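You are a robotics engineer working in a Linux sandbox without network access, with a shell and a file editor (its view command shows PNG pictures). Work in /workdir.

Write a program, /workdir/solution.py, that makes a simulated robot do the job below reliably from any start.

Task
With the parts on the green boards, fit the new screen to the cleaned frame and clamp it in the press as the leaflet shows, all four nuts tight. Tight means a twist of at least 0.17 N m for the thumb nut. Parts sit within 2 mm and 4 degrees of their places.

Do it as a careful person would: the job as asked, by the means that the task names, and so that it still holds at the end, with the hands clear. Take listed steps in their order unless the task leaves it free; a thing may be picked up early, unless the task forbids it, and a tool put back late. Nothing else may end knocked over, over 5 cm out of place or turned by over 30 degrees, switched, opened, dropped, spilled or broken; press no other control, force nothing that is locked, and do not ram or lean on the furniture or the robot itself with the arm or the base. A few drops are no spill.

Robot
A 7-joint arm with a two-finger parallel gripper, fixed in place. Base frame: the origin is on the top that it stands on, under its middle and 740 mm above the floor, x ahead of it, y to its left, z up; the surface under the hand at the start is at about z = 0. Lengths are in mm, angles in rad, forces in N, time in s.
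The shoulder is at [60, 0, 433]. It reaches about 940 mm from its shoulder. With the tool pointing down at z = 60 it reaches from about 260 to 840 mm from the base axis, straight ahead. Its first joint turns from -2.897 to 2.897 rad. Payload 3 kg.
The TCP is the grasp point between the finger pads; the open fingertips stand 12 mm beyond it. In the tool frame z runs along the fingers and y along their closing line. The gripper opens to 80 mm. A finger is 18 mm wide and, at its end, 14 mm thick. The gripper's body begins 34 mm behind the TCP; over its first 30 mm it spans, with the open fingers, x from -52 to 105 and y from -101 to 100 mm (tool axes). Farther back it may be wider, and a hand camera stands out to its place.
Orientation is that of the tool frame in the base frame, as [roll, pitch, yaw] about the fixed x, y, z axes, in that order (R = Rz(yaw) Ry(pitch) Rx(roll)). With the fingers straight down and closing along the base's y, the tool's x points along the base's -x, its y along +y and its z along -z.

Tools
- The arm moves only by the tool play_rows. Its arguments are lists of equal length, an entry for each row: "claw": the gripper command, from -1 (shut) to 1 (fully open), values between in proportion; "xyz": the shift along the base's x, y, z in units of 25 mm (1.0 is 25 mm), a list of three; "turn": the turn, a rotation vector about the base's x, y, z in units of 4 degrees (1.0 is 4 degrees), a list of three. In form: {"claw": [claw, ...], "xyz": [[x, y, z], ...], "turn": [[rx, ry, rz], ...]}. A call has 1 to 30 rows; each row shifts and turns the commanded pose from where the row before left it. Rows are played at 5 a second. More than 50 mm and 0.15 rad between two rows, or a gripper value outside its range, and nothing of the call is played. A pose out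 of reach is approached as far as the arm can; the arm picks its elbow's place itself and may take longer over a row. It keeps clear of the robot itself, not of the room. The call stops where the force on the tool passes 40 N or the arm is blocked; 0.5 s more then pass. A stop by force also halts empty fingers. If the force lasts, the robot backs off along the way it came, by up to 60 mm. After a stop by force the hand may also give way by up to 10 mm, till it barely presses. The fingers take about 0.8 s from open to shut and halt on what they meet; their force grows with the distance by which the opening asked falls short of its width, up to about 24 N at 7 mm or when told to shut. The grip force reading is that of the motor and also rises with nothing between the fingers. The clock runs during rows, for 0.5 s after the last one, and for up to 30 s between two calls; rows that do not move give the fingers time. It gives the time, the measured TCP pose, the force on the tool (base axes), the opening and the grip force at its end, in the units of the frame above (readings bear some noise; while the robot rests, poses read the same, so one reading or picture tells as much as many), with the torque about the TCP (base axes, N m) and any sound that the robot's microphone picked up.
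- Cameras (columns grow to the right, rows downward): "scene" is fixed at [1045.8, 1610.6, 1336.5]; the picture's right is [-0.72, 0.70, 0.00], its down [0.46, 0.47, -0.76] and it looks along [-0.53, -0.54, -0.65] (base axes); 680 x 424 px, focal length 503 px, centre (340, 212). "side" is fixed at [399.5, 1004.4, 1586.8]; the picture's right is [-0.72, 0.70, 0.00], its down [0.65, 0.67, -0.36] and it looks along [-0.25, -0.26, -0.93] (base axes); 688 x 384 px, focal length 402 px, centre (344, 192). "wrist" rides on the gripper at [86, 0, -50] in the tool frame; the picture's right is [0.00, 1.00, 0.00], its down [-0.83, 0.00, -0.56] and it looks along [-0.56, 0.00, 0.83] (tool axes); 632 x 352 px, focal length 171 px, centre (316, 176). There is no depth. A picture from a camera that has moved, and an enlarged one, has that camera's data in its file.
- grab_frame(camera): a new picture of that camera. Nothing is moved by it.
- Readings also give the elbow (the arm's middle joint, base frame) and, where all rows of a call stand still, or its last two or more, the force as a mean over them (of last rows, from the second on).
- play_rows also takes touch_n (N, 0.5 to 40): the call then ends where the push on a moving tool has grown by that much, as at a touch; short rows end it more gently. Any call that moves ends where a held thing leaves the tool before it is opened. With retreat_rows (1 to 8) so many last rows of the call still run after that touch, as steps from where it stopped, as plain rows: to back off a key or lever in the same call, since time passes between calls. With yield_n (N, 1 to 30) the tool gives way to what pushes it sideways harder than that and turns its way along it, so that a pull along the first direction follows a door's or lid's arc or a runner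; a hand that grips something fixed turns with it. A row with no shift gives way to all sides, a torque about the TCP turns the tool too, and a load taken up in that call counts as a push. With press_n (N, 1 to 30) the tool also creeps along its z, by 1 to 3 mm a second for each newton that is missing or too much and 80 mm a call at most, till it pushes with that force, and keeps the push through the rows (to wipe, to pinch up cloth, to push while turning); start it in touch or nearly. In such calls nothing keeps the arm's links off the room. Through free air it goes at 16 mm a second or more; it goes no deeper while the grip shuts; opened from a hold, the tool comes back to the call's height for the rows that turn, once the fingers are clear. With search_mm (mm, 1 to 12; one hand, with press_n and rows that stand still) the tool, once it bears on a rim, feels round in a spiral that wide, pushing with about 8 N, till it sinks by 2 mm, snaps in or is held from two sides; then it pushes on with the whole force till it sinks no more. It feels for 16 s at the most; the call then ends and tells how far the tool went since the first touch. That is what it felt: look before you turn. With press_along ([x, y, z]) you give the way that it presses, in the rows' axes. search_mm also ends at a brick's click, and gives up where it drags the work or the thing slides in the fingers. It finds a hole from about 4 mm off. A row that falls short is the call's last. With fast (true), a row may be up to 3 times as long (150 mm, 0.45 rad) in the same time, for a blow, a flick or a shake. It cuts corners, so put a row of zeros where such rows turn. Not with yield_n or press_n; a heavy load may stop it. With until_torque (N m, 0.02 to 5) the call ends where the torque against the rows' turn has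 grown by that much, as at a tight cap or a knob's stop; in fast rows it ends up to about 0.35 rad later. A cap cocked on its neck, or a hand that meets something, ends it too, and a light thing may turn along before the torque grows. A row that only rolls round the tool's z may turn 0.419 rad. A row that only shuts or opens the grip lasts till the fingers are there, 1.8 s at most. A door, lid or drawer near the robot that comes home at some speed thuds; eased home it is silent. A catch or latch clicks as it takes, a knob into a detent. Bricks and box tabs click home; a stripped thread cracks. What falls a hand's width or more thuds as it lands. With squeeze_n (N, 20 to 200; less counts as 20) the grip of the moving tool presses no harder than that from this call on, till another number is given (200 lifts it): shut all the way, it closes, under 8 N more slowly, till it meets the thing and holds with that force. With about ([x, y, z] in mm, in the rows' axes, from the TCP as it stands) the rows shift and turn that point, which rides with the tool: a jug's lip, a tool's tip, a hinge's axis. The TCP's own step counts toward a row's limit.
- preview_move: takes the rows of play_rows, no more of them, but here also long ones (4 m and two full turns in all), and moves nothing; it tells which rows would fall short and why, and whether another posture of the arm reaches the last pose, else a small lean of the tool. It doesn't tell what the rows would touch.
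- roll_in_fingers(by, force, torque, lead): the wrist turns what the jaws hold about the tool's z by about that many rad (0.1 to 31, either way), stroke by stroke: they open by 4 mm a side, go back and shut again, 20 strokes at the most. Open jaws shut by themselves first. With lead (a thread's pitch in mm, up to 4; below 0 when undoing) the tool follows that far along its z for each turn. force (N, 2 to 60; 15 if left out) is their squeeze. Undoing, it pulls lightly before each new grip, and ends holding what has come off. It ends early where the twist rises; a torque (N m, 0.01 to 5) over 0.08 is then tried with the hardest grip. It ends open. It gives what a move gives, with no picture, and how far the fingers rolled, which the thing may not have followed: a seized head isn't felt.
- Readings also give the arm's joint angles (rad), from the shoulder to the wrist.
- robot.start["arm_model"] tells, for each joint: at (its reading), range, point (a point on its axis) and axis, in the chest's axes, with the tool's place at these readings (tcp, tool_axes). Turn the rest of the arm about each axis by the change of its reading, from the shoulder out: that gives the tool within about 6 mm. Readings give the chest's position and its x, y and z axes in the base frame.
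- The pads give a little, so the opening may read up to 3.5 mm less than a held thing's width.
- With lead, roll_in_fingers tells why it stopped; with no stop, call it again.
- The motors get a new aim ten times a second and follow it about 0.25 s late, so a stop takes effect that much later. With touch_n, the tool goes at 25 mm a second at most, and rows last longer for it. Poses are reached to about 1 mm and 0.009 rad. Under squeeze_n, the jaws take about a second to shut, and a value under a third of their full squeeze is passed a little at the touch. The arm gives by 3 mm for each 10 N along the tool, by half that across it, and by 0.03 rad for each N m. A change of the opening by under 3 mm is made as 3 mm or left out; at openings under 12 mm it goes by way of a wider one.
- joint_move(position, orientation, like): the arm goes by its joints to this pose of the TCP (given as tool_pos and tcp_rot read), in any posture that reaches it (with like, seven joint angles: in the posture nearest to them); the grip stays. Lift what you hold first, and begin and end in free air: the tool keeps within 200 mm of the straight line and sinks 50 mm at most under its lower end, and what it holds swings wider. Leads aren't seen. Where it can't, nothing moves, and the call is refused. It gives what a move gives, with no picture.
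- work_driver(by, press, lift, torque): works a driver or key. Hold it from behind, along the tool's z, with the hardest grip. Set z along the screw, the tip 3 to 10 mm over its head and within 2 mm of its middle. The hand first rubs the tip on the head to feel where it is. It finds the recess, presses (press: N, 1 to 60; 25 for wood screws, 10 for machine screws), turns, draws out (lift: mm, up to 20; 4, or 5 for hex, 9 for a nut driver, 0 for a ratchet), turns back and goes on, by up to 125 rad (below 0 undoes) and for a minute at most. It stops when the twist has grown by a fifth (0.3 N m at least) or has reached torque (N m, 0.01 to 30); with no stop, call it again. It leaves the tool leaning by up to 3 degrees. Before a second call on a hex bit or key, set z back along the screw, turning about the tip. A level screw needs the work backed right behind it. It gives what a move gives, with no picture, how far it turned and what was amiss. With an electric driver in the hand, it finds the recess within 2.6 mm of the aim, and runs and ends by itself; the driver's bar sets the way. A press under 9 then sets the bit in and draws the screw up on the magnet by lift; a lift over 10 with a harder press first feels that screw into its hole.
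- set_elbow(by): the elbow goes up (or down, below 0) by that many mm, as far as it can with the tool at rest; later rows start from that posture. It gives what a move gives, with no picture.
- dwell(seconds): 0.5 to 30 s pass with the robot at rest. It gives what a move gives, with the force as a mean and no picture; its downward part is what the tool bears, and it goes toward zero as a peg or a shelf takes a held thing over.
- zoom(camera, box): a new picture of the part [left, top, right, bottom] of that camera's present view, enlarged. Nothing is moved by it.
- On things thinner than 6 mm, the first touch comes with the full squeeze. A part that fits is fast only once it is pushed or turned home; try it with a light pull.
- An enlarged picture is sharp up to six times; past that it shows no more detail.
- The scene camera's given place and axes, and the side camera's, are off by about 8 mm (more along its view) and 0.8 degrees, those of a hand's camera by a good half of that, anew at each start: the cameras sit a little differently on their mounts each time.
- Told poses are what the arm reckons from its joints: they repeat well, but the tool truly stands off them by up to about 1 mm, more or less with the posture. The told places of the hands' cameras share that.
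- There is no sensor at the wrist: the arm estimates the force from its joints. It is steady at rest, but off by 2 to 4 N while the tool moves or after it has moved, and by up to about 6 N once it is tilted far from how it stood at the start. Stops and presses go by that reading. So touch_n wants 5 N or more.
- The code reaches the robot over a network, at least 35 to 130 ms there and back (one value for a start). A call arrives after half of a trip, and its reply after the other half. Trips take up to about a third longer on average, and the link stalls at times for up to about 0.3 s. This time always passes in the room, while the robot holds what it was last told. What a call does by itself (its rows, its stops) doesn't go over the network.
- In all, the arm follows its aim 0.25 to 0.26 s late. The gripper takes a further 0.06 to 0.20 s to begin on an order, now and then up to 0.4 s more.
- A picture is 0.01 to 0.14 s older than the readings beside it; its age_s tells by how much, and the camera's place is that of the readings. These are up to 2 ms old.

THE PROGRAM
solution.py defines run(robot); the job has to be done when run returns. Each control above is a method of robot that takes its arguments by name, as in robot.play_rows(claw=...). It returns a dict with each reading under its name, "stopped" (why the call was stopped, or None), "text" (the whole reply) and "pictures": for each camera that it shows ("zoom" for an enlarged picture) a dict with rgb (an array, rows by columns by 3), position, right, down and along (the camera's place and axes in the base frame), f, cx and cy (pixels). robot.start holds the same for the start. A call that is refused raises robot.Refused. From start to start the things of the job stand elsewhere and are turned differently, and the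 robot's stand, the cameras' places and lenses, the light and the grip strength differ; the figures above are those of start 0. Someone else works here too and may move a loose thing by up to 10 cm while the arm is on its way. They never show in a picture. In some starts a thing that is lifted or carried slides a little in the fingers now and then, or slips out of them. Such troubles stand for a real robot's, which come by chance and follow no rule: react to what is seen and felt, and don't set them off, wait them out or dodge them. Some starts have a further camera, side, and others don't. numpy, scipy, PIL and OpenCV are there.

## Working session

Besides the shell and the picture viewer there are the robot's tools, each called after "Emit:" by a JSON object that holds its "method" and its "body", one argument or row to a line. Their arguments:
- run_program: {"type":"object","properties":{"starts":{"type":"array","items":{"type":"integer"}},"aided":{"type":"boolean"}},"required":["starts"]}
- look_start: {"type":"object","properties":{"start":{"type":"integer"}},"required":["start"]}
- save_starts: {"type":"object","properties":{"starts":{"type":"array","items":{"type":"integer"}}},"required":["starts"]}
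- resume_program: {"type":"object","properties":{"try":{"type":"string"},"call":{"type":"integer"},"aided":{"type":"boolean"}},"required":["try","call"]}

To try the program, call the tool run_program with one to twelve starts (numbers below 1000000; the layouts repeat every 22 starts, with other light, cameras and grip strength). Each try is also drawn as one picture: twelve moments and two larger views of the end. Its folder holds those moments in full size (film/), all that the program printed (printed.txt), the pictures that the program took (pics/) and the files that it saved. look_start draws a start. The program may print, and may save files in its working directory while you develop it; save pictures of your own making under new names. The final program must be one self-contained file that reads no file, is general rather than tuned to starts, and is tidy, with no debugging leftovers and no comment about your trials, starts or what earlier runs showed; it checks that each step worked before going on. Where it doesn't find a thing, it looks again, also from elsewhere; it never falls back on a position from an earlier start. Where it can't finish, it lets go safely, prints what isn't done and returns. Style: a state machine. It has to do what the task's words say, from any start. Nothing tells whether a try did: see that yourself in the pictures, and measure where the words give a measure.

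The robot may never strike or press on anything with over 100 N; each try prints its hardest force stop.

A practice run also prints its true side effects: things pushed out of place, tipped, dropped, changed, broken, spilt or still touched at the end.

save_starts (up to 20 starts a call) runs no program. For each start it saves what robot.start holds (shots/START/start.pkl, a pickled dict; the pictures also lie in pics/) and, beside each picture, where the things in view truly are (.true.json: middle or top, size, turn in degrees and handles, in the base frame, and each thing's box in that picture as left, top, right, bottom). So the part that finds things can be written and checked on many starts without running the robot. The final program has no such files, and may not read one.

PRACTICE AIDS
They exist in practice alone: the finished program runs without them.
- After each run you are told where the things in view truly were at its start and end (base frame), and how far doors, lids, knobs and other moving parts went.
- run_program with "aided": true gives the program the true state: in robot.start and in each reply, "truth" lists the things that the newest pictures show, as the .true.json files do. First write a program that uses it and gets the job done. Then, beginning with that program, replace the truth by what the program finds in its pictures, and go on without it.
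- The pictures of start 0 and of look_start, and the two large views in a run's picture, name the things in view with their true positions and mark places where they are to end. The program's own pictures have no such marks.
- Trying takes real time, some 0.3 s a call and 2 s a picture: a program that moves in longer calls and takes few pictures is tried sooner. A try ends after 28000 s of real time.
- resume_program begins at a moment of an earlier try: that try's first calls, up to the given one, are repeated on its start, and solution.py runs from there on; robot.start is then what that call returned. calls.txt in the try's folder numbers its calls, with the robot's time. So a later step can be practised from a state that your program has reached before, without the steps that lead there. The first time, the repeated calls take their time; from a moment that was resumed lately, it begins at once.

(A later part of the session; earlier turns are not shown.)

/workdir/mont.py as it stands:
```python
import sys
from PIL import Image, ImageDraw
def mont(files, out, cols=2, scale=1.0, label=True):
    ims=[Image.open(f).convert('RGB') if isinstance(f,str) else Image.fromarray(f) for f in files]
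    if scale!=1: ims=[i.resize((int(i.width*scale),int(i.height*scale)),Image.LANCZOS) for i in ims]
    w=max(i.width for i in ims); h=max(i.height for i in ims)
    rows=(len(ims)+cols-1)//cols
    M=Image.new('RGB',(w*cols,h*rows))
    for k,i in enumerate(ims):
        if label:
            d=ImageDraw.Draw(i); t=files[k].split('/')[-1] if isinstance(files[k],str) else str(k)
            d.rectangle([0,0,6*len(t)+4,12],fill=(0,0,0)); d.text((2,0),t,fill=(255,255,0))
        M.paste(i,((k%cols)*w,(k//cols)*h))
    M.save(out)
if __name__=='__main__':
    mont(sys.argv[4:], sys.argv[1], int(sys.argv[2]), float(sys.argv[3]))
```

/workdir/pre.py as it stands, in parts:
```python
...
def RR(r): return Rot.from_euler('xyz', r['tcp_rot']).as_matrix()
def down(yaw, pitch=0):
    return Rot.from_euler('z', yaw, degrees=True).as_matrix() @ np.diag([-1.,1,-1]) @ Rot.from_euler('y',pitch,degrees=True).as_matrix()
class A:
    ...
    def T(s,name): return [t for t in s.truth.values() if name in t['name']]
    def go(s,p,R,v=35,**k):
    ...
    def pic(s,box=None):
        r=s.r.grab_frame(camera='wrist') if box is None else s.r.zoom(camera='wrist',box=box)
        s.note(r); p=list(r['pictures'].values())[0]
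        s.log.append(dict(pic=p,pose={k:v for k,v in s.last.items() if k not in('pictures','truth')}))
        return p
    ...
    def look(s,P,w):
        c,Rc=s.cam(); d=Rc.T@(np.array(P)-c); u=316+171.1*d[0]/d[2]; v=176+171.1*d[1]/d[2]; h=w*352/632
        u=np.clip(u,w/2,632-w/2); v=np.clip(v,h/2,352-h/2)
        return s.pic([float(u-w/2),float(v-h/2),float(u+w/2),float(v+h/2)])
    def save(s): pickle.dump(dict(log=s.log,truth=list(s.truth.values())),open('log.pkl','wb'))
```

View /workdir/v/a.png

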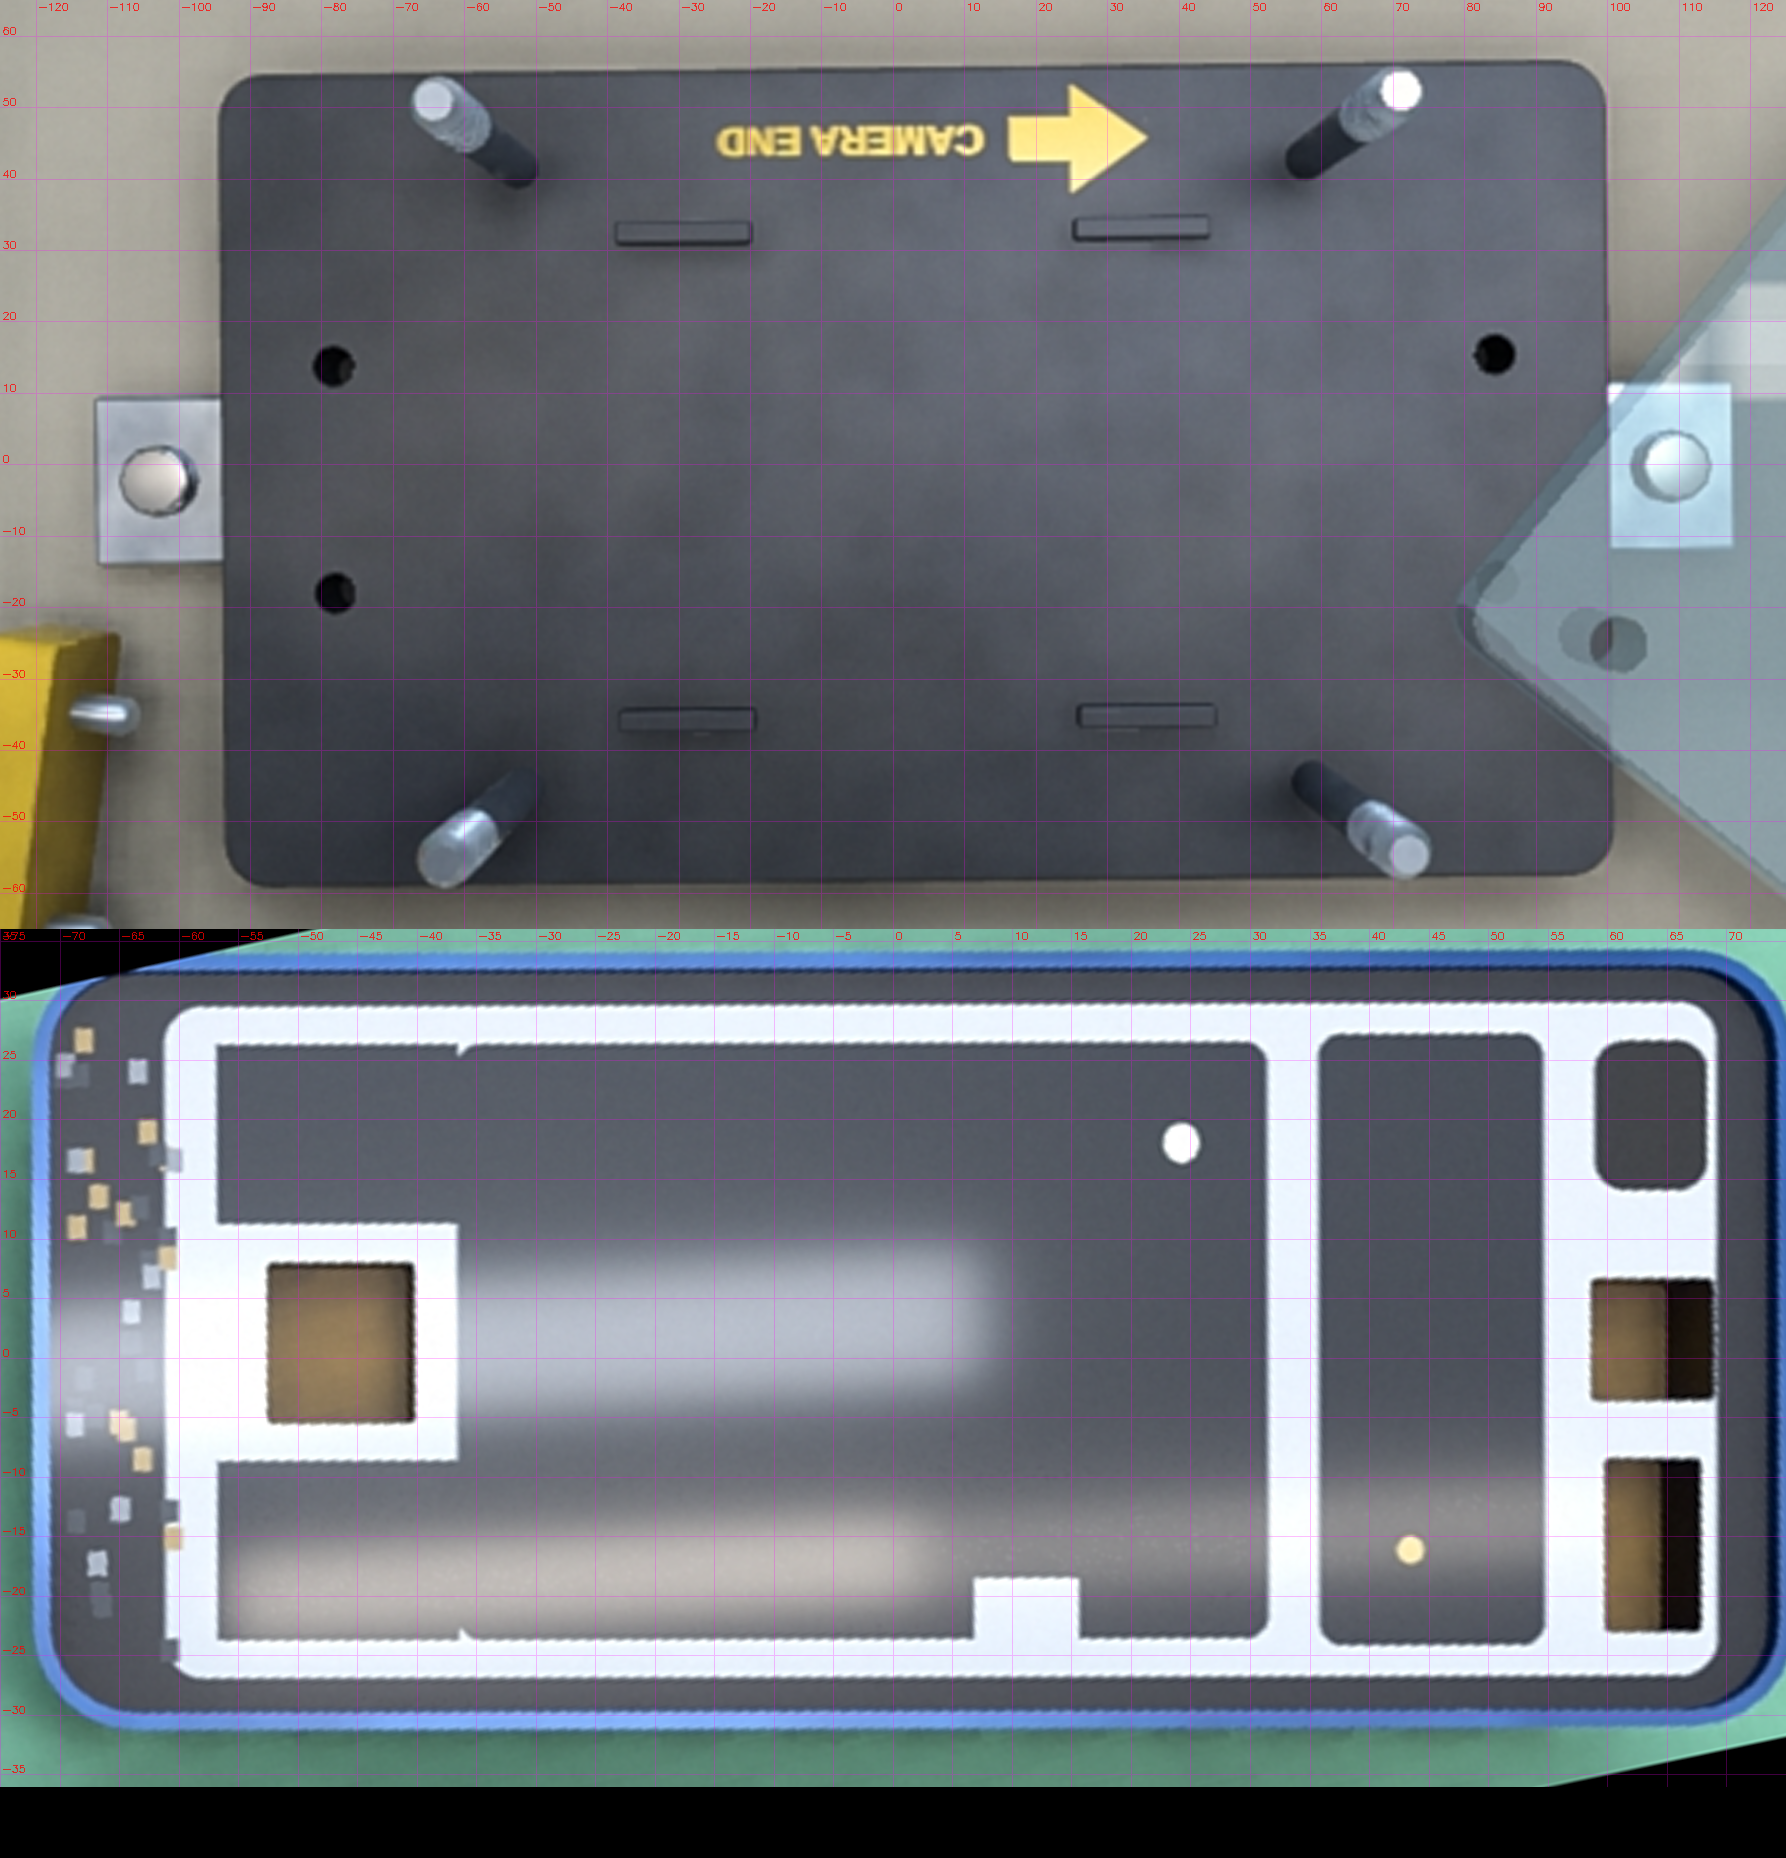

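```bash
cd /workdir; cat pre.py > solution.py; cat >> solution.py <<'EOF'
def run(robot):
    a=A(robot); rng=np.random.default_rng(0)
    def err(P,R):
        return np.r_[np.array(a.last['tool_pos'])-P, Rot.from_matrix(RR(a.last)@R.T).as_rotvec()*1000]
    def rows(D):
        D=np.array(D,float)
        a.last=robot.play_rows(claw=[1]*len(D),xyz=(D[:,:3]/25).tolist(),turn=(np.degrees(D[:,3:]/1000)/4).tolist())
    for P,yaw in (([600,330,80.],45),([520,250,80.],-30)):
        R=down(yaw); P=np.array(P)
        a.go(P,R); print('A',err(P,R))
        for i in range(6):
            rows([-err(P,R)]); print(' a',err(P,R))
        for i in range(3):
            P=P-[0,0,3]; rows([[0,0,-1.5,0,0,0]]*2); print(' down',err(P,R))
        for i in range(3):
            rows([-err(P,R)*[1,1,0,1,1,1]+[0,0,3,0,0,0],[0,0,3,0,0,0],[0,0,0,0,0,0],[0,0,-3,0,0,0],[0,0,-3,0,0,0]]); print(' redo',err(P,R))
        d=np.array([1.5,-1.2,1.5,12,12,15])
        for i in range(5):
            pos=np.array([0,1,1,-.75,-.75,.55,.55,-.4,-.4,.25,.25,-.12,-.12,0])[:,None]*d
            D=np.diff(pos,axis=0); 
            if i>1: D[0]-=err(P,R)
            rows(D); print(' dither',err(P,R))
        for i in range(3):
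            P=P-[0,0,1]; rows([[0,0,-1,0,0,0]]); print(' down1',err(P,R))
        for i in range(3):
            rows([[0]*6]*5); print(' still',err(P,R))
EOF
```

```text
(no output)
```

Emit:
{"method": "run_program", "body": {
  "starts": [7]
}}

```text
start 7: the program ran to its end; ended at 79 s after 48 calls; force stops 0; side effects: none; picture: runs/008_start7/film.png
truly, at the start (base frame, mm): cleaned phone frame middle [663.0, 550.0, 17.0], turned -138.0 degrees; selfie camera middle [364.0, 234.0, 15.0], turned -135.0 degrees; earpiece middle [329.0, 199.0, 15.0], turned -135.0 degrees; replacement screen middle [715.0, 492.0, 14.0], turned -138.0 degrees; pressure pad middle [500.0, 101.0, 17.0], turned -45.0 degrees; press plate middle [691.0, 382.0, 29.0], turned -174.0 degrees; end stop middle [516.0, 175.0, 8.0], turned -144.0 degrees; end stop middle [555.0, -83.0, 9.0], turned 142.0 degrees; stop sleeve middle [455.0, 73.0, 13.0], turned -69.0 degrees; stop sleeve middle [339.0, 124.0, 13.0], turned -119.0 degrees; stop sleeve middle [277.0, 93.0, 7.0], turned 136.0 degrees; thumb nut middle [534.0, 470.0, 8.0], turned -112.0 degrees; thumb nut middle [634.0, 163.0, 8.0], turned 151.0 degrees; thumb nut middle [409.0, 365.0, 8.0], turned -5.0 degrees; thumb nut middle [286.0, 254.0, 8.0], turned -99.0 degrees; wide green parts board middle [412.0, 115.0, 7.0], turned -135.0 degrees
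truly, at the end (base frame, mm): cleaned phone frame middle [663.0, 550.0, 17.0], turned -138.0 degrees; replacement screen middle [715.0, 492.0, 14.0], turned -138.0 degrees; pressure pad middle [500.0, 101.0, 17.0], turned -45.0 degrees; press plate middle [691.0, 382.0, 29.0], turned -174.0 degrees; end stop middle [516.0, 175.0, 8.0], turned -144.0 degrees; end stop middle [555.0, -83.0, 9.0], turned 142.0 degrees; stop sleeve middle [455.0, 73.0, 13.0], turned -69.0 degrees; thumb nut middle [534.0, 470.0, 8.0], turned -112.0 degrees; thumb nut middle [634.0, 163.0, 8.0], turned 151.0 degrees; thumb nut middle [409.0, 365.0, 8.0], turned -5.0 degrees; thumb nut middle [286.0, 254.0, 8.0], turned -99.0 degrees; wide green parts board middle [412.0, 115.0, 7.0], turned -135.0 degrees; leaflet middle [773.0, 116.0, 133.0], turned -135.0 degrees; narrow green parts board middle [729.0, 475.0, 7.0], turned -138.0 degrees; board cover plate middle [316.0, -23.0, 14.0], turned -135.0 degrees; small blue parts board middle [279.0, -18.0, 7.0], turned -135.0 degrees
A [ 0.3  -0.4   0.3   1.83  3.25  0.19]
 a [-0.2  -0.1   0.4   2.54 -0.29 -1.8 ]
 a [ 0.3   0.9   0.1  -4.67 -4.66 -1.81]
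 a [ 0.   -0.2   0.1   2.54 -0.28  6.2 ]
 a [ 0.   -0.3  -0.1   2.54 -0.29 -1.8 ]
 a [ 0.   -0.3   0.    2.54 -0.29 -1.8 ]
 a [ -0.6    0.4    0.   -10.32   2.42  -1.78]
 down [ -0.1    0.7    0.2  -10.32   2.42  -1.78]
 down [ -0.1    1.     0.3  -10.32   2.42  -1.78]
 down [ -0.2    0.6   -0.7  -10.32   2.42  -1.78]
 redo [ 0.1  -0.3   0.1   2.54 -0.29 -1.8 ]
 redo [ 0.4   0.1   0.    2.54 -0.28  7.2 ]
 redo [-0.5  -0.6  -0.3   2.54 -0.29 -1.8 ]
 dither [-0.1   0.1  -0.6   1.13  1.12 -3.81]
 dither [ 0.2  -0.2  -0.6   2.55  2.54 -3.81]
 dither [-0.5   0.1   0.5  -8.19 -3.97  3.21]
 dither [-0.1   0.1   0.    1.13  1.12 -4.81]
 dither [ 0.5  -0.1  -0.3   5.36  5.38  3.19]
 down1 [ 0.5  -0.1   0.7   5.36  5.38  3.19]
 down1 [ 0.6  -0.1   0.9   5.36  5.38  3.19]
 down1 [ 0.4  -0.1   0.6   5.36  5.38  3.19]
 still [ 0.4  -0.1   0.6   5.36  5.38  3.19]
 still [ 0.4  -0.1   0.6   5.36  5.38  3.19]
 still [ 0.4  -0.1   0.6   5.36  5.38  3.19]
A [ 0.   -0.6  -1.2  -5.61 -2.53 -0.  ]
 a [-0.3   0.1   0.4   0.48  2.03  2.01]
 a [-0.2   0.1   0.4   0.48  2.03  2.01]
 a [ 0.2  -1.   -0.7   0.48  2.03  2.01]
 a [ 0.6   0.9   0.6   0.65  1.93 -6.99]
 a [-0.1   0.    0.4  -6.61 -4.27 -0.01]
 a [-0.3   0.   -0.7   0.65  1.94  2.01]
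 down [-0.5  -0.2  -0.8   0.65  1.94  2.01]
 down [-0.1  -0.4  -0.4   0.65  1.94  2.01]
 down [-0.3  -0.1  -1.    0.65  1.94  2.01]
 redo [ 0.3   0.3   0.    6.44 -6.03  0.01]
 redo [-0.4  -0.3  -0.8   0.65  1.94  0.01]
 redo [ 0.1   0.2  -0.4   0.65  1.94  0.01]
 dither [ 0.3   0.   -0.1   0.62  4.26  2.01]
 dither [ 0.3  -0.1  -0.1  -1.12  5.26  2.01]
 dither [ 0.3  -0.5  -0.2   2.1  -3.53 -4.99]
 dither [-0.5  -0.1  -0.1  -2.35 -3.26  0.01]
 dither [1.   0.   0.6  3.38 2.67 0.  ]
 down1 [ 0.9  -0.1   0.4   3.38  2.67  0.  ]
 down1 [ 0.9  -0.3   0.    3.38  2.67  0.  ]
 down1 [ 1.   -0.2   0.    3.38  2.67  0.  ]
 still [ 1.   -0.2   0.1   3.38  2.67  0.  ]
 still [ 1.   -0.2   0.1   3.38  2.67  0.  ]
 still [ 1.   -0.2   0.1   3.38  2.67  0.  ]
```

```bash
cd /workdir; head -5 runs/008_start7/printed.txt; python3 - <<'EOF'
import pickle, numpy as np, glob
from pre import RR
np.set_printoptions(precision=4, suppress=True)
for f in ['runs/006_start7/log.pkl','runs/005_start1/log.pkl','runs/005_start2/log.pkl']:
    A=[];B=[]
    for l in pickle.load(open(f,'rb'))['log']:
        R=RR(l['pose']); p=l['pic']
        A.append(R.T@(p['position']-np.array(l['pose']['tool_pos']))); B.append(R.T@np.c_[p['right'],p['down'],p['along']])
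    print(np.mean(A,0),np.std(A,0),np.mean(B,0).T.ravel())
print(p['position'],p['right'],p['f'],p['cx'],p['cy'])
EOF
```

```text
A [ 0.3  -0.4   0.3   1.83  3.25  0.19]
 a [-0.2  -0.1   0.4   2.54 -0.29 -1.8 ]
 a [ 0.3   0.9   0.1  -4.67 -4.66 -1.81]
 a [ 0.   -0.2   0.1   2.54 -0.28  6.2 ]
 a [ 0.   -0.3  -0.1   2.54 -0.29 -1.8 ]
[ 86.3593  -0.7892 -50.6719] [0.4465 0.2558 0.3634] [ 0.0012  1.      0.0011 -0.8265  0.0016 -0.5628 -0.5628 -0.0003  0.8266]
[ 85.9622   0.8367 -50.4935] [0.1726 0.106  0.1948] [ 0.0001  1.     -0.0019 -0.8264 -0.001  -0.5631 -0.5631  0.0016  0.8264]
[ 85.4751   0.4547 -50.3296] [0.0853 0.1352 0.1722] [-0.0001  1.     -0.0023 -0.8267 -0.0014 -0.5627 -0.5627  0.0019  0.8266]
[214.2 560.2 325.6] [ 0.0023  1.     -0.0023] 284.1 316.0 292.2
```

```bash
cd /workdir; cat pre.py > solution.py; cat >> solution.py <<'EOF'
def view(a,P,yaw,pitch,dist,mm,tag):
    R=down(yaw,pitch); al=R@np.array([-.5621,0,.827])
    a.go(np.array(P)-al*dist-R@np.array([85.4,0,-50.8]),R)
    a.last=a.r.dwell(seconds=.5)
    a.look(P,max(105,171.1*mm/dist)); a.log[-1]['tag']=tag
def run(robot):
    a=A(robot)
    pad=a.T('pad')[0]; yaw=round(pad['yaw']/45)*45
    f=np.array([np.cos(np.radians(yaw)),np.sin(np.radians(yaw)),0]); u=np.array([-f[1],f[0],0])
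    c=np.array(pad['centre'])*[1,1,0]-f*88+u*180+[0,0,12]
    a.go(np.array(a.last['tool_pos'])*[1,1,0]+[0,0,340],RR(a.last))
    R=down(yaw+60,20); a.go(c+[0,0,300],R); a.last=a.r.joint_move(position=(c+[0,0,300]).tolist(),orientation=Rot.from_matrix(R).as_euler('xyz').tolist(),like=[np.arctan2(c[1],c[0]-60),0.3,0,2,0,.7,0])
    for y,p in ((90,15),(0,34),(0,0),(45,0),(90,0),(135,0),(180,0),(180,20)):
        view(a,c,yaw+y,p,200,330 if y in (0,180) else 400,'press')
    R=down(yaw+90,0); a.go(c-f*170-u*30+[0,0,120],R)
    for cl,box in ((1,[176,196,456,352]),(0,[216,220,416,331]),(-.8,[246,230,386,308])):
        a.claw=cl; a.last=robot.play_rows(claw=[cl],xyz=[[0,0,0]],turn=[[0,0,0]]); a.last=a.r.dwell(seconds=.5); a.pic(box); a.log[-1]['tag']='finger'
    a.claw=1
    # survey
    for j,Y in enumerate((170,0,-120)):
        for X in ((-290,-130,30,190) if j!=1 else (190,30,-130,-290)):
            R=down(yaw+90,25); P=c+u*X-f*Y; P[2]=390
            if np.hypot(P[0]-60,P[1])<250: P[:2]=[60,0]+(P[:2]-[60,0])*250/np.hypot(P[0]-60,P[1])
            a.go(P-R@np.array([85.4,0,-50.8]),R)
            if a.last['stopped']: print(X,Y)
            a.pic([160,45,472,219]); a.log[-1]['tag']='survey'
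    a.save()
EOF
```

```text
(no output)
```

Emit:
{"method": "run_program", "body": {
  "starts": [12,13,14,15,16,17,18,19],
  "aided": true
}}

```text
start 12: the program ran to its end; ended at 57 s after 61 calls; force stops 0; side effects: none; picture: runs/009_start12/film.png
truly, at the start (base frame, mm): cleaned phone frame middle [684.0, 544.0, 17.0], turned -144.0 degrees; selfie camera middle [364.0, 234.0, 15.0], turned -135.0 degrees; fingerprint reader middle [433.0, 81.0, 7.0], turned -124.0 degrees; replacement screen middle [730.0, 481.0, 14.0], turned -144.0 degrees; pressure pad middle [500.0, 101.0, 17.0], turned -45.0 degrees; press plate middle [782.0, 454.0, 30.0], turned -29.0 degrees; end stop middle [438.0, 196.0, 14.0], turned 46.0 degrees; end stop middle [568.0, -23.0, 9.0], turned 166.0 degrees; stop sleeve middle [475.0, 369.0, 8.0], turned -140.0 degrees; stop sleeve middle [599.0, 135.0, 8.0], turned 79.0 degrees; stop sleeve middle [410.0, 301.0, 8.0], turned -56.0 degrees; thumb nut middle [390.0, 418.0, 8.0], turned -73.0 degrees; thumb nut middle [532.0, 401.0, 8.0], turned -97.0 degrees; thumb nut middle [621.0, 176.0, 8.0], turned -59.0 degrees; thumb nut middle [343.0, 87.0, 13.0], turned 91.0 degrees; wide green parts board middle [412.0, 115.0, 7.0], turned -135.0 degrees
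truly, at the end (base frame, mm): cleaned phone frame middle [684.0, 544.0, 17.0], turned -144.0 degrees; earpiece middle [329.0, 199.0, 15.0], turned -135.0 degrees; fingerprint reader middle [433.0, 81.0, 7.0], turned -124.0 degrees; replacement screen middle [730.0, 481.0, 14.0], turned -144.0 degrees; pressure pad middle [500.0, 101.0, 17.0], turned -45.0 degrees; press plate middle [782.0, 454.0, 30.0], turned -29.0 degrees; end stop middle [438.0, 196.0, 14.0], turned 46.0 degrees; end stop middle [568.0, -23.0, 9.0], turned 166.0 degrees; stop sleeve middle [475.0, 369.0, 8.0], turned -140.0 degrees; stop sleeve middle [599.0, 135.0, 8.0], turned 79.0 degrees; stop sleeve middle [208.0, 300.0, 8.0], turned 87.0 degrees; stop sleeve middle [410.0, 301.0, 8.0], turned -56.0 degrees; thumb nut middle [390.0, 418.0, 8.0], turned -73.0 degrees; thumb nut middle [532.0, 401.0, 8.0], turned -97.0 degrees; thumb nut middle [621.0, 176.0, 8.0], turned -59.0 degrees; thumb nut middle [343.0, 87.0, 13.0], turned 91.0 degrees

start 13: the program ran to its end; ended at 61 s after 61 calls; force stops 0; side effects: none; picture: runs/009_start13/film.png
truly, at the start (base frame, mm): cleaned phone frame middle [110.0, 774.0, 17.0], turned -61.0 degrees; replacement screen middle [178.0, 812.0, 14.0], turned -61.0 degrees; pressure pad middle [382.0, 425.0, 17.0], turned 0.0 degrees; press plate middle [217.0, 807.0, 30.0], turned 106.0 degrees; end stop middle [252.0, 358.0, 14.0], turned -128.0 degrees; end stop middle [215.0, 582.0, 9.0], turned -124.0 degrees; stop sleeve middle [408.0, 590.0, 8.0], turned 104.0 degrees; stop sleeve middle [486.0, 286.0, 8.0], turned 3.0 degrees; stop sleeve middle [265.0, 281.0, 13.0], turned -70.0 degrees; thumb nut middle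 [558.0, 361.0, 8.0], turned -40.0 degrees; thumb nut middle [175.0, 466.0, 13.0], turned 77.0 degrees; thumb nut middle [100.0, 571.0, 8.0], turned 36.0 degrees; thumb nut middle [131.0, 330.0, 8.0], turned 128.0 degrees; wide green parts board middle [310.0, 373.0, 7.0], turned -90.0 degrees; board cover plate middle [340.0, 207.0, 14.0], turned -90.0 degrees; camera glass middle [415.0, 185.0, 15.0], turned -90.0 degrees
truly, at the end (base frame, mm): cleaned phone frame middle [110.0, 774.0, 17.0], turned -61.0 degrees; selfie camera middle [192.0, 423.0, 15.0], turned -90.0 degrees; earpiece middle [192.0, 373.0, 15.0], turned -90.0 degrees; fingerprint reader middle [193.0, 636.0, 2.0], turned 103.0 degrees; replacement screen middle [178.0, 812.0, 14.0], turned -61.0 degrees; pressure pad middle [382.0, 425.0, 17.0], turned 0.0 degrees; press plate middle [217.0, 807.0, 30.0], turned 106.0 degrees; end stop middle [252.0, 358.0, 14.0], turned -128.0 degrees; end stop middle [215.0, 582.0, 9.0], turned -124.0 degrees; stop sleeve middle [234.0, 404.0, 13.0], turned 40.0 degrees; stop sleeve middle [408.0, 590.0, 8.0], turned 104.0 degrees; thumb nut middle [558.0, 361.0, 8.0], turned -40.0 degrees; thumb nut middle [175.0, 466.0, 13.0], turned 77.0 degrees; thumb nut middle [100.0, 571.0, 8.0], turned 36.0 degrees; thumb nut middle [131.0, 330.0, 8.0], turned 128.0 degrees; leaflet middle [569.0, 614.0, 133.0], turned -92.0 degrees

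start 14: the program ran to its end; ended at 61 s after 61 calls; force stops 0; side effects: none; picture: runs/009_start14/film.png
truly, at the start (base frame, mm): cleaned phone frame middle [588.0, 602.0, 17.0], turned -128.0 degrees; earpiece middle [322.0, 213.0, 15.0], turned -137.0 degrees; fingerprint reader middle [201.0, 261.0, 2.0], turned -52.0 degrees; replacement screen middle [650.0, 554.0, 14.0], turned -128.0 degrees; pressure pad middle [488.0, 109.0, 17.0], turned -47.0 degrees; press plate middle [726.0, 538.0, 30.0], turned -54.0 degrees; end stop middle [470.0, 307.0, 9.0], turned -10.0 degrees; end stop middle [362.0, 54.0, 14.0], turned -66.0 degrees; stop sleeve middle [286.0, 401.0, 8.0], turned 111.0 degrees; stop sleeve middle [369.0, 212.0, 13.0], turned 124.0 degrees; stop sleeve middle [220.0, 330.0, 8.0], turned 52.0 degrees; thumb nut middle [408.0, 104.0, 13.0], turned 112.0 degrees; thumb nut middle [440.0, 7.0, 13.0], turned -57.0 degrees; thumb nut middle [375.0, 355.0, 8.0], turned 49.0 degrees; thumb nut middle [705.0, 261.0, 8.0], turned 33.0 degrees; wide green parts board middle [401.0, 126.0, 7.0], turned -137.0 degrees
truly, at the end (base frame, mm): cleaned phone frame middle [588.0, 602.0, 17.0], turned -128.0 degrees; selfie camera middle [358.0, 247.0, 15.0], turned -137.0 degrees; earpiece middle [322.0, 213.0, 15.0], turned -137.0 degrees; replacement screen middle [650.0, 554.0, 14.0], turned -128.0 degrees; pressure pad middle [488.0, 109.0, 17.0], turned -47.0 degrees; press plate middle [726.0, 538.0, 30.0], turned -54.0 degrees; end stop middle [470.0, 307.0, 9.0], turned -10.0 degrees; end stop middle [362.0, 54.0, 14.0], turned -66.0 degrees; stop sleeve middle [675.0, 306.0, 8.0], turned -44.0 degrees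; stop sleeve middle [286.0, 401.0, 8.0], turned 111.0 degrees; stop sleeve middle [369.0, 212.0, 13.0], turned 124.0 degrees; stop sleeve middle [220.0, 330.0, 8.0], turned 52.0 degrees; thumb nut middle [408.0, 104.0, 13.0], turned 112.0 degrees; thumb nut middle [440.0, 7.0, 13.0], turned -57.0 degrees; thumb nut middle [375.0, 355.0, 8.0], turned 49.0 degrees; thumb nut middle [705.0, 261.0, 8.0], turned 33.0 degrees

start 15: the program ran to its end; ended at 61 s after 61 calls; force stops 0; side effects: none; picture: runs/009_start15/film.png
truly, at the start (base frame, mm): cleaned phone frame middle [698.0, 416.0, 17.0], turned -143.0 degrees; replacement screen middle [745.0, 354.0, 14.0], turned -143.0 degrees; pressure pad middle [500.0, -40.0, 17.0], turned -45.0 degrees; press plate middle [514.0, 245.0, 23.0], turned 12.0 degrees; end stop middle [449.0, -88.0, 16.0], turned -135.0 degrees; end stop middle [598.0, 2.0, 9.0], turned 106.0 degrees; stop sleeve middle [237.0, 62.0, 8.0], turned 107.0 degrees; stop sleeve middle [311.0, 168.0, 8.0], turned -88.0 degrees; stop sleeve middle [341.0, -51.0, 13.0], turned -158.0 degrees; thumb nut middle [472.0, -160.0, 13.0], turned 61.0 degrees; thumb nut middle [319.0, 22.0, 13.0], turned 45.0 degrees; thumb nut middle [687.0, 74.0, 8.0], turned -84.0 degrees; thumb nut middle [351.0, 223.0, 8.0], turned -89.0 degrees
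truly, at the end (base frame, mm): cleaned phone frame middle [698.0, 416.0, 17.0], turned -143.0 degrees; replacement screen middle [745.0, 354.0, 14.0], turned -143.0 degrees; pressure pad middle [500.0, -40.0, 17.0], turned -45.0 degrees; press plate middle [514.0, 245.0, 23.0], turned 12.0 degrees; end stop middle [449.0, -88.0, 16.0], turned -135.0 degrees; end stop middle [598.0, 2.0, 9.0], turned 106.0 degrees; stop sleeve middle [678.0, 134.0, 8.0], turned 175.0 degrees; stop sleeve middle [311.0, 168.0, 8.0], turned -88.0 degrees; thumb nut middle [472.0, -160.0, 13.0], turned 61.0 degrees; thumb nut middle [687.0, 74.0, 8.0], turned -84.0 degrees; thumb nut middle [351.0, 223.0, 8.0], turned -89.0 degrees; leaflet middle [762.0, -49.0, 133.0], turned -136.0 degrees; narrow green parts board middle [758.0, 336.0, 7.0], turned -143.0 degrees

start 16: the program ran to its end; ended at 61 s after 61 calls; force stops 0; side effects: none; picture: runs/009_start16/film.png
truly, at the start (base frame, mm): cleaned phone frame middle [139.0, 791.0, 17.0], turned -103.0 degrees; fingerprint reader middle [362.0, 128.0, 7.0], turned -127.0 degrees; replacement screen middle [215.0, 774.0, 14.0], turned -103.0 degrees; pressure pad middle [393.0, 324.0, 17.0], turned 1.0 degrees; press plate middle [187.0, 489.0, 22.0], turned 99.0 degrees; end stop middle [372.0, 412.0, 8.0], turned 160.0 degrees; end stop middle [251.0, 346.0, 14.0], turned 80.0 degrees; stop sleeve middle [424.0, 419.0, 8.0], turned -145.0 degrees; stop sleeve middle [433.0, 557.0, 8.0], turned -155.0 degrees; stop sleeve middle [246.0, 308.0, 13.0], turned -98.0 degrees; thumb nut middle [455.0, 227.0, 13.0], turned 129.0 degrees; thumb nut middle [365.0, 468.0, 8.0], turned -105.0 degrees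; wide green parts board middle [322.0, 270.0, 7.0], turned -89.0 degrees; camera glass middle [399.0, 85.0, 15.0], turned -83.0 degrees; board cover plate middle [322.0, 98.0, 14.0], turned -83.0 degrees; green main board middle [251.0, 97.0, 15.0], turned -83.0 degrees
truly, at the end (base frame, mm): cleaned phone frame middle [139.0, 791.0, 17.0], turned -103.0 degrees; selfie camera middle [203.0, 317.0, 15.0], turned -89.0 degrees; replacement screen middle [215.0, 774.0, 14.0], turned -103.0 degrees; pressure pad middle [393.0, 324.0, 17.0], turned 1.0 degrees; press plate middle [187.0, 489.0, 22.0], turned 99.0 degrees; end stop middle [372.0, 412.0, 8.0], turned 160.0 degrees; end stop middle [251.0, 346.0, 14.0], turned 80.0 degrees; stop sleeve middle [424.0, 419.0, 8.0], turned -145.0 degrees; stop sleeve middle [433.0, 557.0, 8.0], turned -155.0 degrees; stop sleeve middle [181.0, 348.0, 13.0], turned -115.0 degrees; stop sleeve middle [246.0, 308.0, 13.0], turned -98.0 degrees; thumb nut middle [38.0, 399.0, 8.0], turned 81.0 degrees; thumb nut middle [365.0, 468.0, 8.0], turned -105.0 degrees; thumb nut middle [132.0, 353.0, 8.0], turned -42.0 degrees; leaflet middle [579.0, 525.0, 133.0], turned -90.0 degrees; narrow green parts board middle [236.0, 769.0, 7.0], turned -103.0 degrees

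start 17: the program ran to its end; ended at 62 s after 61 calls; force stops 0; side effects: none; picture: runs/009_start17/film.png
truly, at the start (base frame, mm): cleaned phone frame middle [130.0, 732.0, 17.0], turned -79.0 degrees; replacement screen middle [206.0, 748.0, 14.0], turned -79.0 degrees; pressure pad middle [391.0, 321.0, 17.0], turned 0.0 degrees; press plate middle [291.0, 803.0, 29.0], turned 112.0 degrees; end stop middle [259.0, 250.0, 14.0], turned 33.0 degrees; end stop middle [445.0, 209.0, 14.0], turned -174.0 degrees; stop sleeve middle [137.0, 524.0, 8.0], turned 129.0 degrees; stop sleeve middle [81.0, 364.0, 8.0], turned 134.0 degrees; thumb nut middle [126.0, 297.0, 8.0], turned -46.0 degrees; thumb nut middle [144.0, 441.0, 8.0], turned -23.0 degrees; thumb nut middle [423.0, 540.0, 8.0], turned -56.0 degrees; thumb nut middle [400.0, 446.0, 8.0], turned -136.0 degrees
truly, at the end (base frame, mm): cleaned phone frame middle [130.0, 732.0, 17.0], turned -79.0 degrees; selfie camera middle [201.0, 320.0, 15.0], turned -90.0 degrees; fingerprint reader middle [361.0, 560.0, 2.0], turned 48.0 degrees; replacement screen middle [206.0, 748.0, 14.0], turned -79.0 degrees; pressure pad middle [391.0, 321.0, 17.0], turned 0.0 degrees; press plate middle [291.0, 803.0, 29.0], turned 112.0 degrees; end stop middle [259.0, 250.0, 14.0], turned 33.0 degrees; end stop middle [445.0, 209.0, 14.0], turned -174.0 degrees; stop sleeve middle [428.0, 595.0, 8.0], turned -151.0 degrees; stop sleeve middle [137.0, 524.0, 8.0], turned 129.0 degrees; stop sleeve middle [81.0, 364.0, 8.0], turned 134.0 degrees; stop sleeve middle [402.0, 490.0, 8.0], turned 142.0 degrees; thumb nut middle [126.0, 297.0, 8.0], turned -46.0 degrees; thumb nut middle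 [144.0, 441.0, 8.0], turned -23.0 degrees; thumb nut middle [423.0, 540.0, 8.0], turned -56.0 degrees; thumb nut middle [400.0, 446.0, 8.0], turned -136.0 degrees

start 18: the program ran to its end; ended at 64 s after 61 calls; force stops 0; side effects: none; picture: runs/009_start18/film.png
truly, at the start (base frame, mm): cleaned phone frame middle [628.0, 438.0, 17.0], turned -112.0 degrees; fingerprint reader middle [327.0, 190.0, 5.0], turned 49.0 degrees; replacement screen middle [700.0, 409.0, 21.0], turned -112.0 degrees; pressure pad middle [480.0, 38.0, 17.0], turned -47.0 degrees; press plate middle [762.0, 462.0, 27.0], turned -106.0 degrees; end stop middle [322.0, 26.0, 14.0], turned 166.0 degrees; end stop middle [293.0, 93.0, 14.0], turned -2.0 degrees; stop sleeve middle [540.0, 318.0, 8.0], turned -118.0 degrees; stop sleeve middle [498.0, 370.0, 8.0], turned 12.0 degrees; stop sleeve middle [453.0, 231.0, 8.0], turned 97.0 degrees; stop sleeve middle [548.0, 98.0, 8.0], turned 87.0 degrees; thumb nut middle [426.0, 265.0, 8.0], turned 148.0 degrees; thumb nut middle [644.0, 126.0, 8.0], turned 134.0 degrees; thumb nut middle [425.0, 139.0, 13.0], turned -60.0 degrees; thumb nut middle [318.0, 299.0, 8.0], turned 137.0 degrees
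truly, at the end (base frame, mm): cleaned phone frame middle [628.0, 438.0, 17.0], turned -112.0 degrees; selfie camera middle [349.0, 175.0, 15.0], turned -137.0 degrees; fingerprint reader middle [327.0, 190.0, 5.0], turned 49.0 degrees; replacement screen middle [700.0, 409.0, 21.0], turned -112.0 degrees; pressure pad middle [480.0, 38.0, 17.0], turned -47.0 degrees; press plate middle [762.0, 462.0, 27.0], turned -106.0 degrees; end stop middle [322.0, 26.0, 14.0], turned 166.0 degrees; end stop middle [293.0, 93.0, 14.0], turned -2.0 degrees; stop sleeve middle [540.0, 318.0, 8.0], turned -118.0 degrees; stop sleeve middle [498.0, 370.0, 8.0], turned 12.0 degrees; stop sleeve middle [453.0, 231.0, 8.0], turned 97.0 degrees; stop sleeve middle [548.0, 98.0, 8.0], turned 87.0 degrees; thumb nut middle [426.0, 265.0, 8.0], turned 148.0 degrees; thumb nut middle [644.0, 126.0, 8.0], turned 134.0 degrees; thumb nut middle [425.0, 139.0, 13.0], turned -60.0 degrees; thumb nut middle [318.0, 299.0, 8.0], turned 137.0 degrees

start 19: the program ran to its end; ended at 59 s after 61 calls; force stops 0; side effects: none; picture: runs/009_start19/film.png
truly, at the start (base frame, mm): cleaned phone frame middle [485.0, -686.0, 17.0], turned 133.0 degrees; replacement screen middle [428.0, -740.0, 14.0], turned 133.0 degrees; pressure pad middle [30.0, -500.0, 17.0], turned -135.0 degrees; press plate middle [391.0, -780.0, 30.0], turned -9.0 degrees; end stop middle [193.0, -253.0, 9.0], turned 67.0 degrees; end stop middle [129.0, -402.0, 14.0], turned -33.0 degrees; stop sleeve middle [416.0, -539.0, 8.0], turned -64.0 degrees; thumb nut middle [-99.0, -566.0, 8.0], turned 49.0 degrees; thumb nut middle [381.0, -287.0, 8.0], turned 150.0 degrees; thumb nut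 middle [126.0, -599.0, 8.0], turned -150.0 degrees; thumb nut middle [158.0, -477.0, 8.0], turned 85.0 degrees
truly, at the end (base frame, mm): cleaned phone frame middle [485.0, -686.0, 17.0], turned 133.0 degrees; selfie camera middle [163.0, -364.0, 15.0], turned 135.0 degrees; earpiece middle [128.0, -329.0, 15.0], turned 135.0 degrees; replacement screen middle [428.0, -740.0, 14.0], turned 133.0 degrees; pressure pad middle [30.0, -500.0, 17.0], turned -135.0 degrees; press plate middle [391.0, -780.0, 30.0], turned -9.0 degrees; end stop middle [193.0, -253.0, 9.0], turned 67.0 degrees; end stop middle [129.0, -402.0, 14.0], turned -33.0 degrees; stop sleeve middle [235.0, -453.0, 8.0], turned 96.0 degrees; stop sleeve middle [416.0, -539.0, 8.0], turned -64.0 degrees; stop sleeve middle [254.0, -481.0, 8.0], turned 45.0 degrees; stop sleeve middle [165.0, -416.0, 13.0], turned 177.0 degrees; thumb nut middle [-99.0, -566.0, 8.0], turned 49.0 degrees; thumb nut middle [381.0, -287.0, 8.0], turned 150.0 degrees; thumb nut middle [126.0, -599.0, 8.0], turned -150.0 degrees; thumb nut middle [158.0, -477.0, 8.0], turned 85.0 degrees
```

```bash
cd /workdir; python3 - <<'EOF'
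import pickle, numpy as np, glob
from pre import RR, Rot
from mont import mont
np.set_printoptions(precision=2, suppress=True, linewidth=200)
Rc=np.array([[0,1,0],[-.8266,0,-.5628],[-.5628,0,.8266]]).T
for i in (12,13,14,15,16,17,18,19):
    L=pickle.load(open(f'runs/009_start{i}/log.pkl','rb'))['log']
    A=[]
    for l in L[:11]:
        R=RR(l['pose']); p=l['pic']
        A.append(np.r_[R.T@(p['position']-np.array(l['pose']['tool_pos'])), 1000*Rot.from_matrix(R.T@np.c_[p['right'],p['down'],p['along']]@Rc.T).as_rotvec()])
    print(i,np.mean(A,0),np.std(A,0))
    if i==12: print(np.array(A))
L=pickle.load(open(f'runs/009_start16/log.pkl','rb'))['log']
mont([l['pic']['rgb'] for l in L[:8]]+[l['pic']['rgb'] for l in L[11:]],'v/a.png',4,.7)
mont([l['pic']['rgb'] for l in L[8:11]],'v/b.png',2,1.5)
EOF
```

```text
12 [ 86.55   0.4  -50.78   0.61   0.2   -0.8 ] [0.57 0.61 0.17 0.85 0.88 0.72]
[[ 86.98   0.78 -50.81   1.09  -0.89  -1.21]
 [ 86.94  -0.88 -50.59  -1.02   0.08  -0.81]
 [ 87.11  -0.84 -50.61  -0.91  -1.06  -0.4 ]
 [ 87.     0.28 -50.53   0.74  -0.78  -0.88]
 [ 86.59   0.74 -50.67   1.77   0.33  -0.33]
 [ 86.15   0.72 -50.64  -0.09   1.83  -1.23]
 [ 85.45   0.72 -50.93   0.72   1.64   0.19]
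 [ 85.48   0.62 -50.93   1.1    0.42   0.64]
 [ 86.73   0.71 -50.97   1.08   0.2   -1.63]
 [ 86.8    0.78 -50.97   1.11   0.22  -1.61]
 [ 86.8    0.78 -50.97   1.11   0.22  -1.54]]
13 [ 85.66  -0.31 -50.78  -0.03   0.83   1.64] [0.59 0.74 0.18 0.32 0.5  0.53]
14 [ 85.66  -0.32 -50.84  -0.57   0.94   0.53] [0.5  0.56 0.19 0.76 0.77 0.89]
15 [ 86.58   0.31 -50.64   1.41   0.39  -0.02] [0.46 0.51 0.15 0.95 1.73 0.62]
16 [ 85.72   0.23 -50.74  -0.3    1.12   0.12] [0.5  0.65 0.14 0.86 0.44 0.56]
17 [ 85.72   0.23 -50.71  -0.29  -0.12   1.03] [0.46 0.63 0.22 0.86 1.04 0.66]
18 [ 81.59   0.51 -44.3    0.92   0.3   -0.54] [0.71 0.67 0.14 0.88 1.02 0.57]
19 [ 85.7   -0.21 -50.9    0.7    0.06   1.01] [0.6  0.66 0.11 1.01 0.71 0.48]
```

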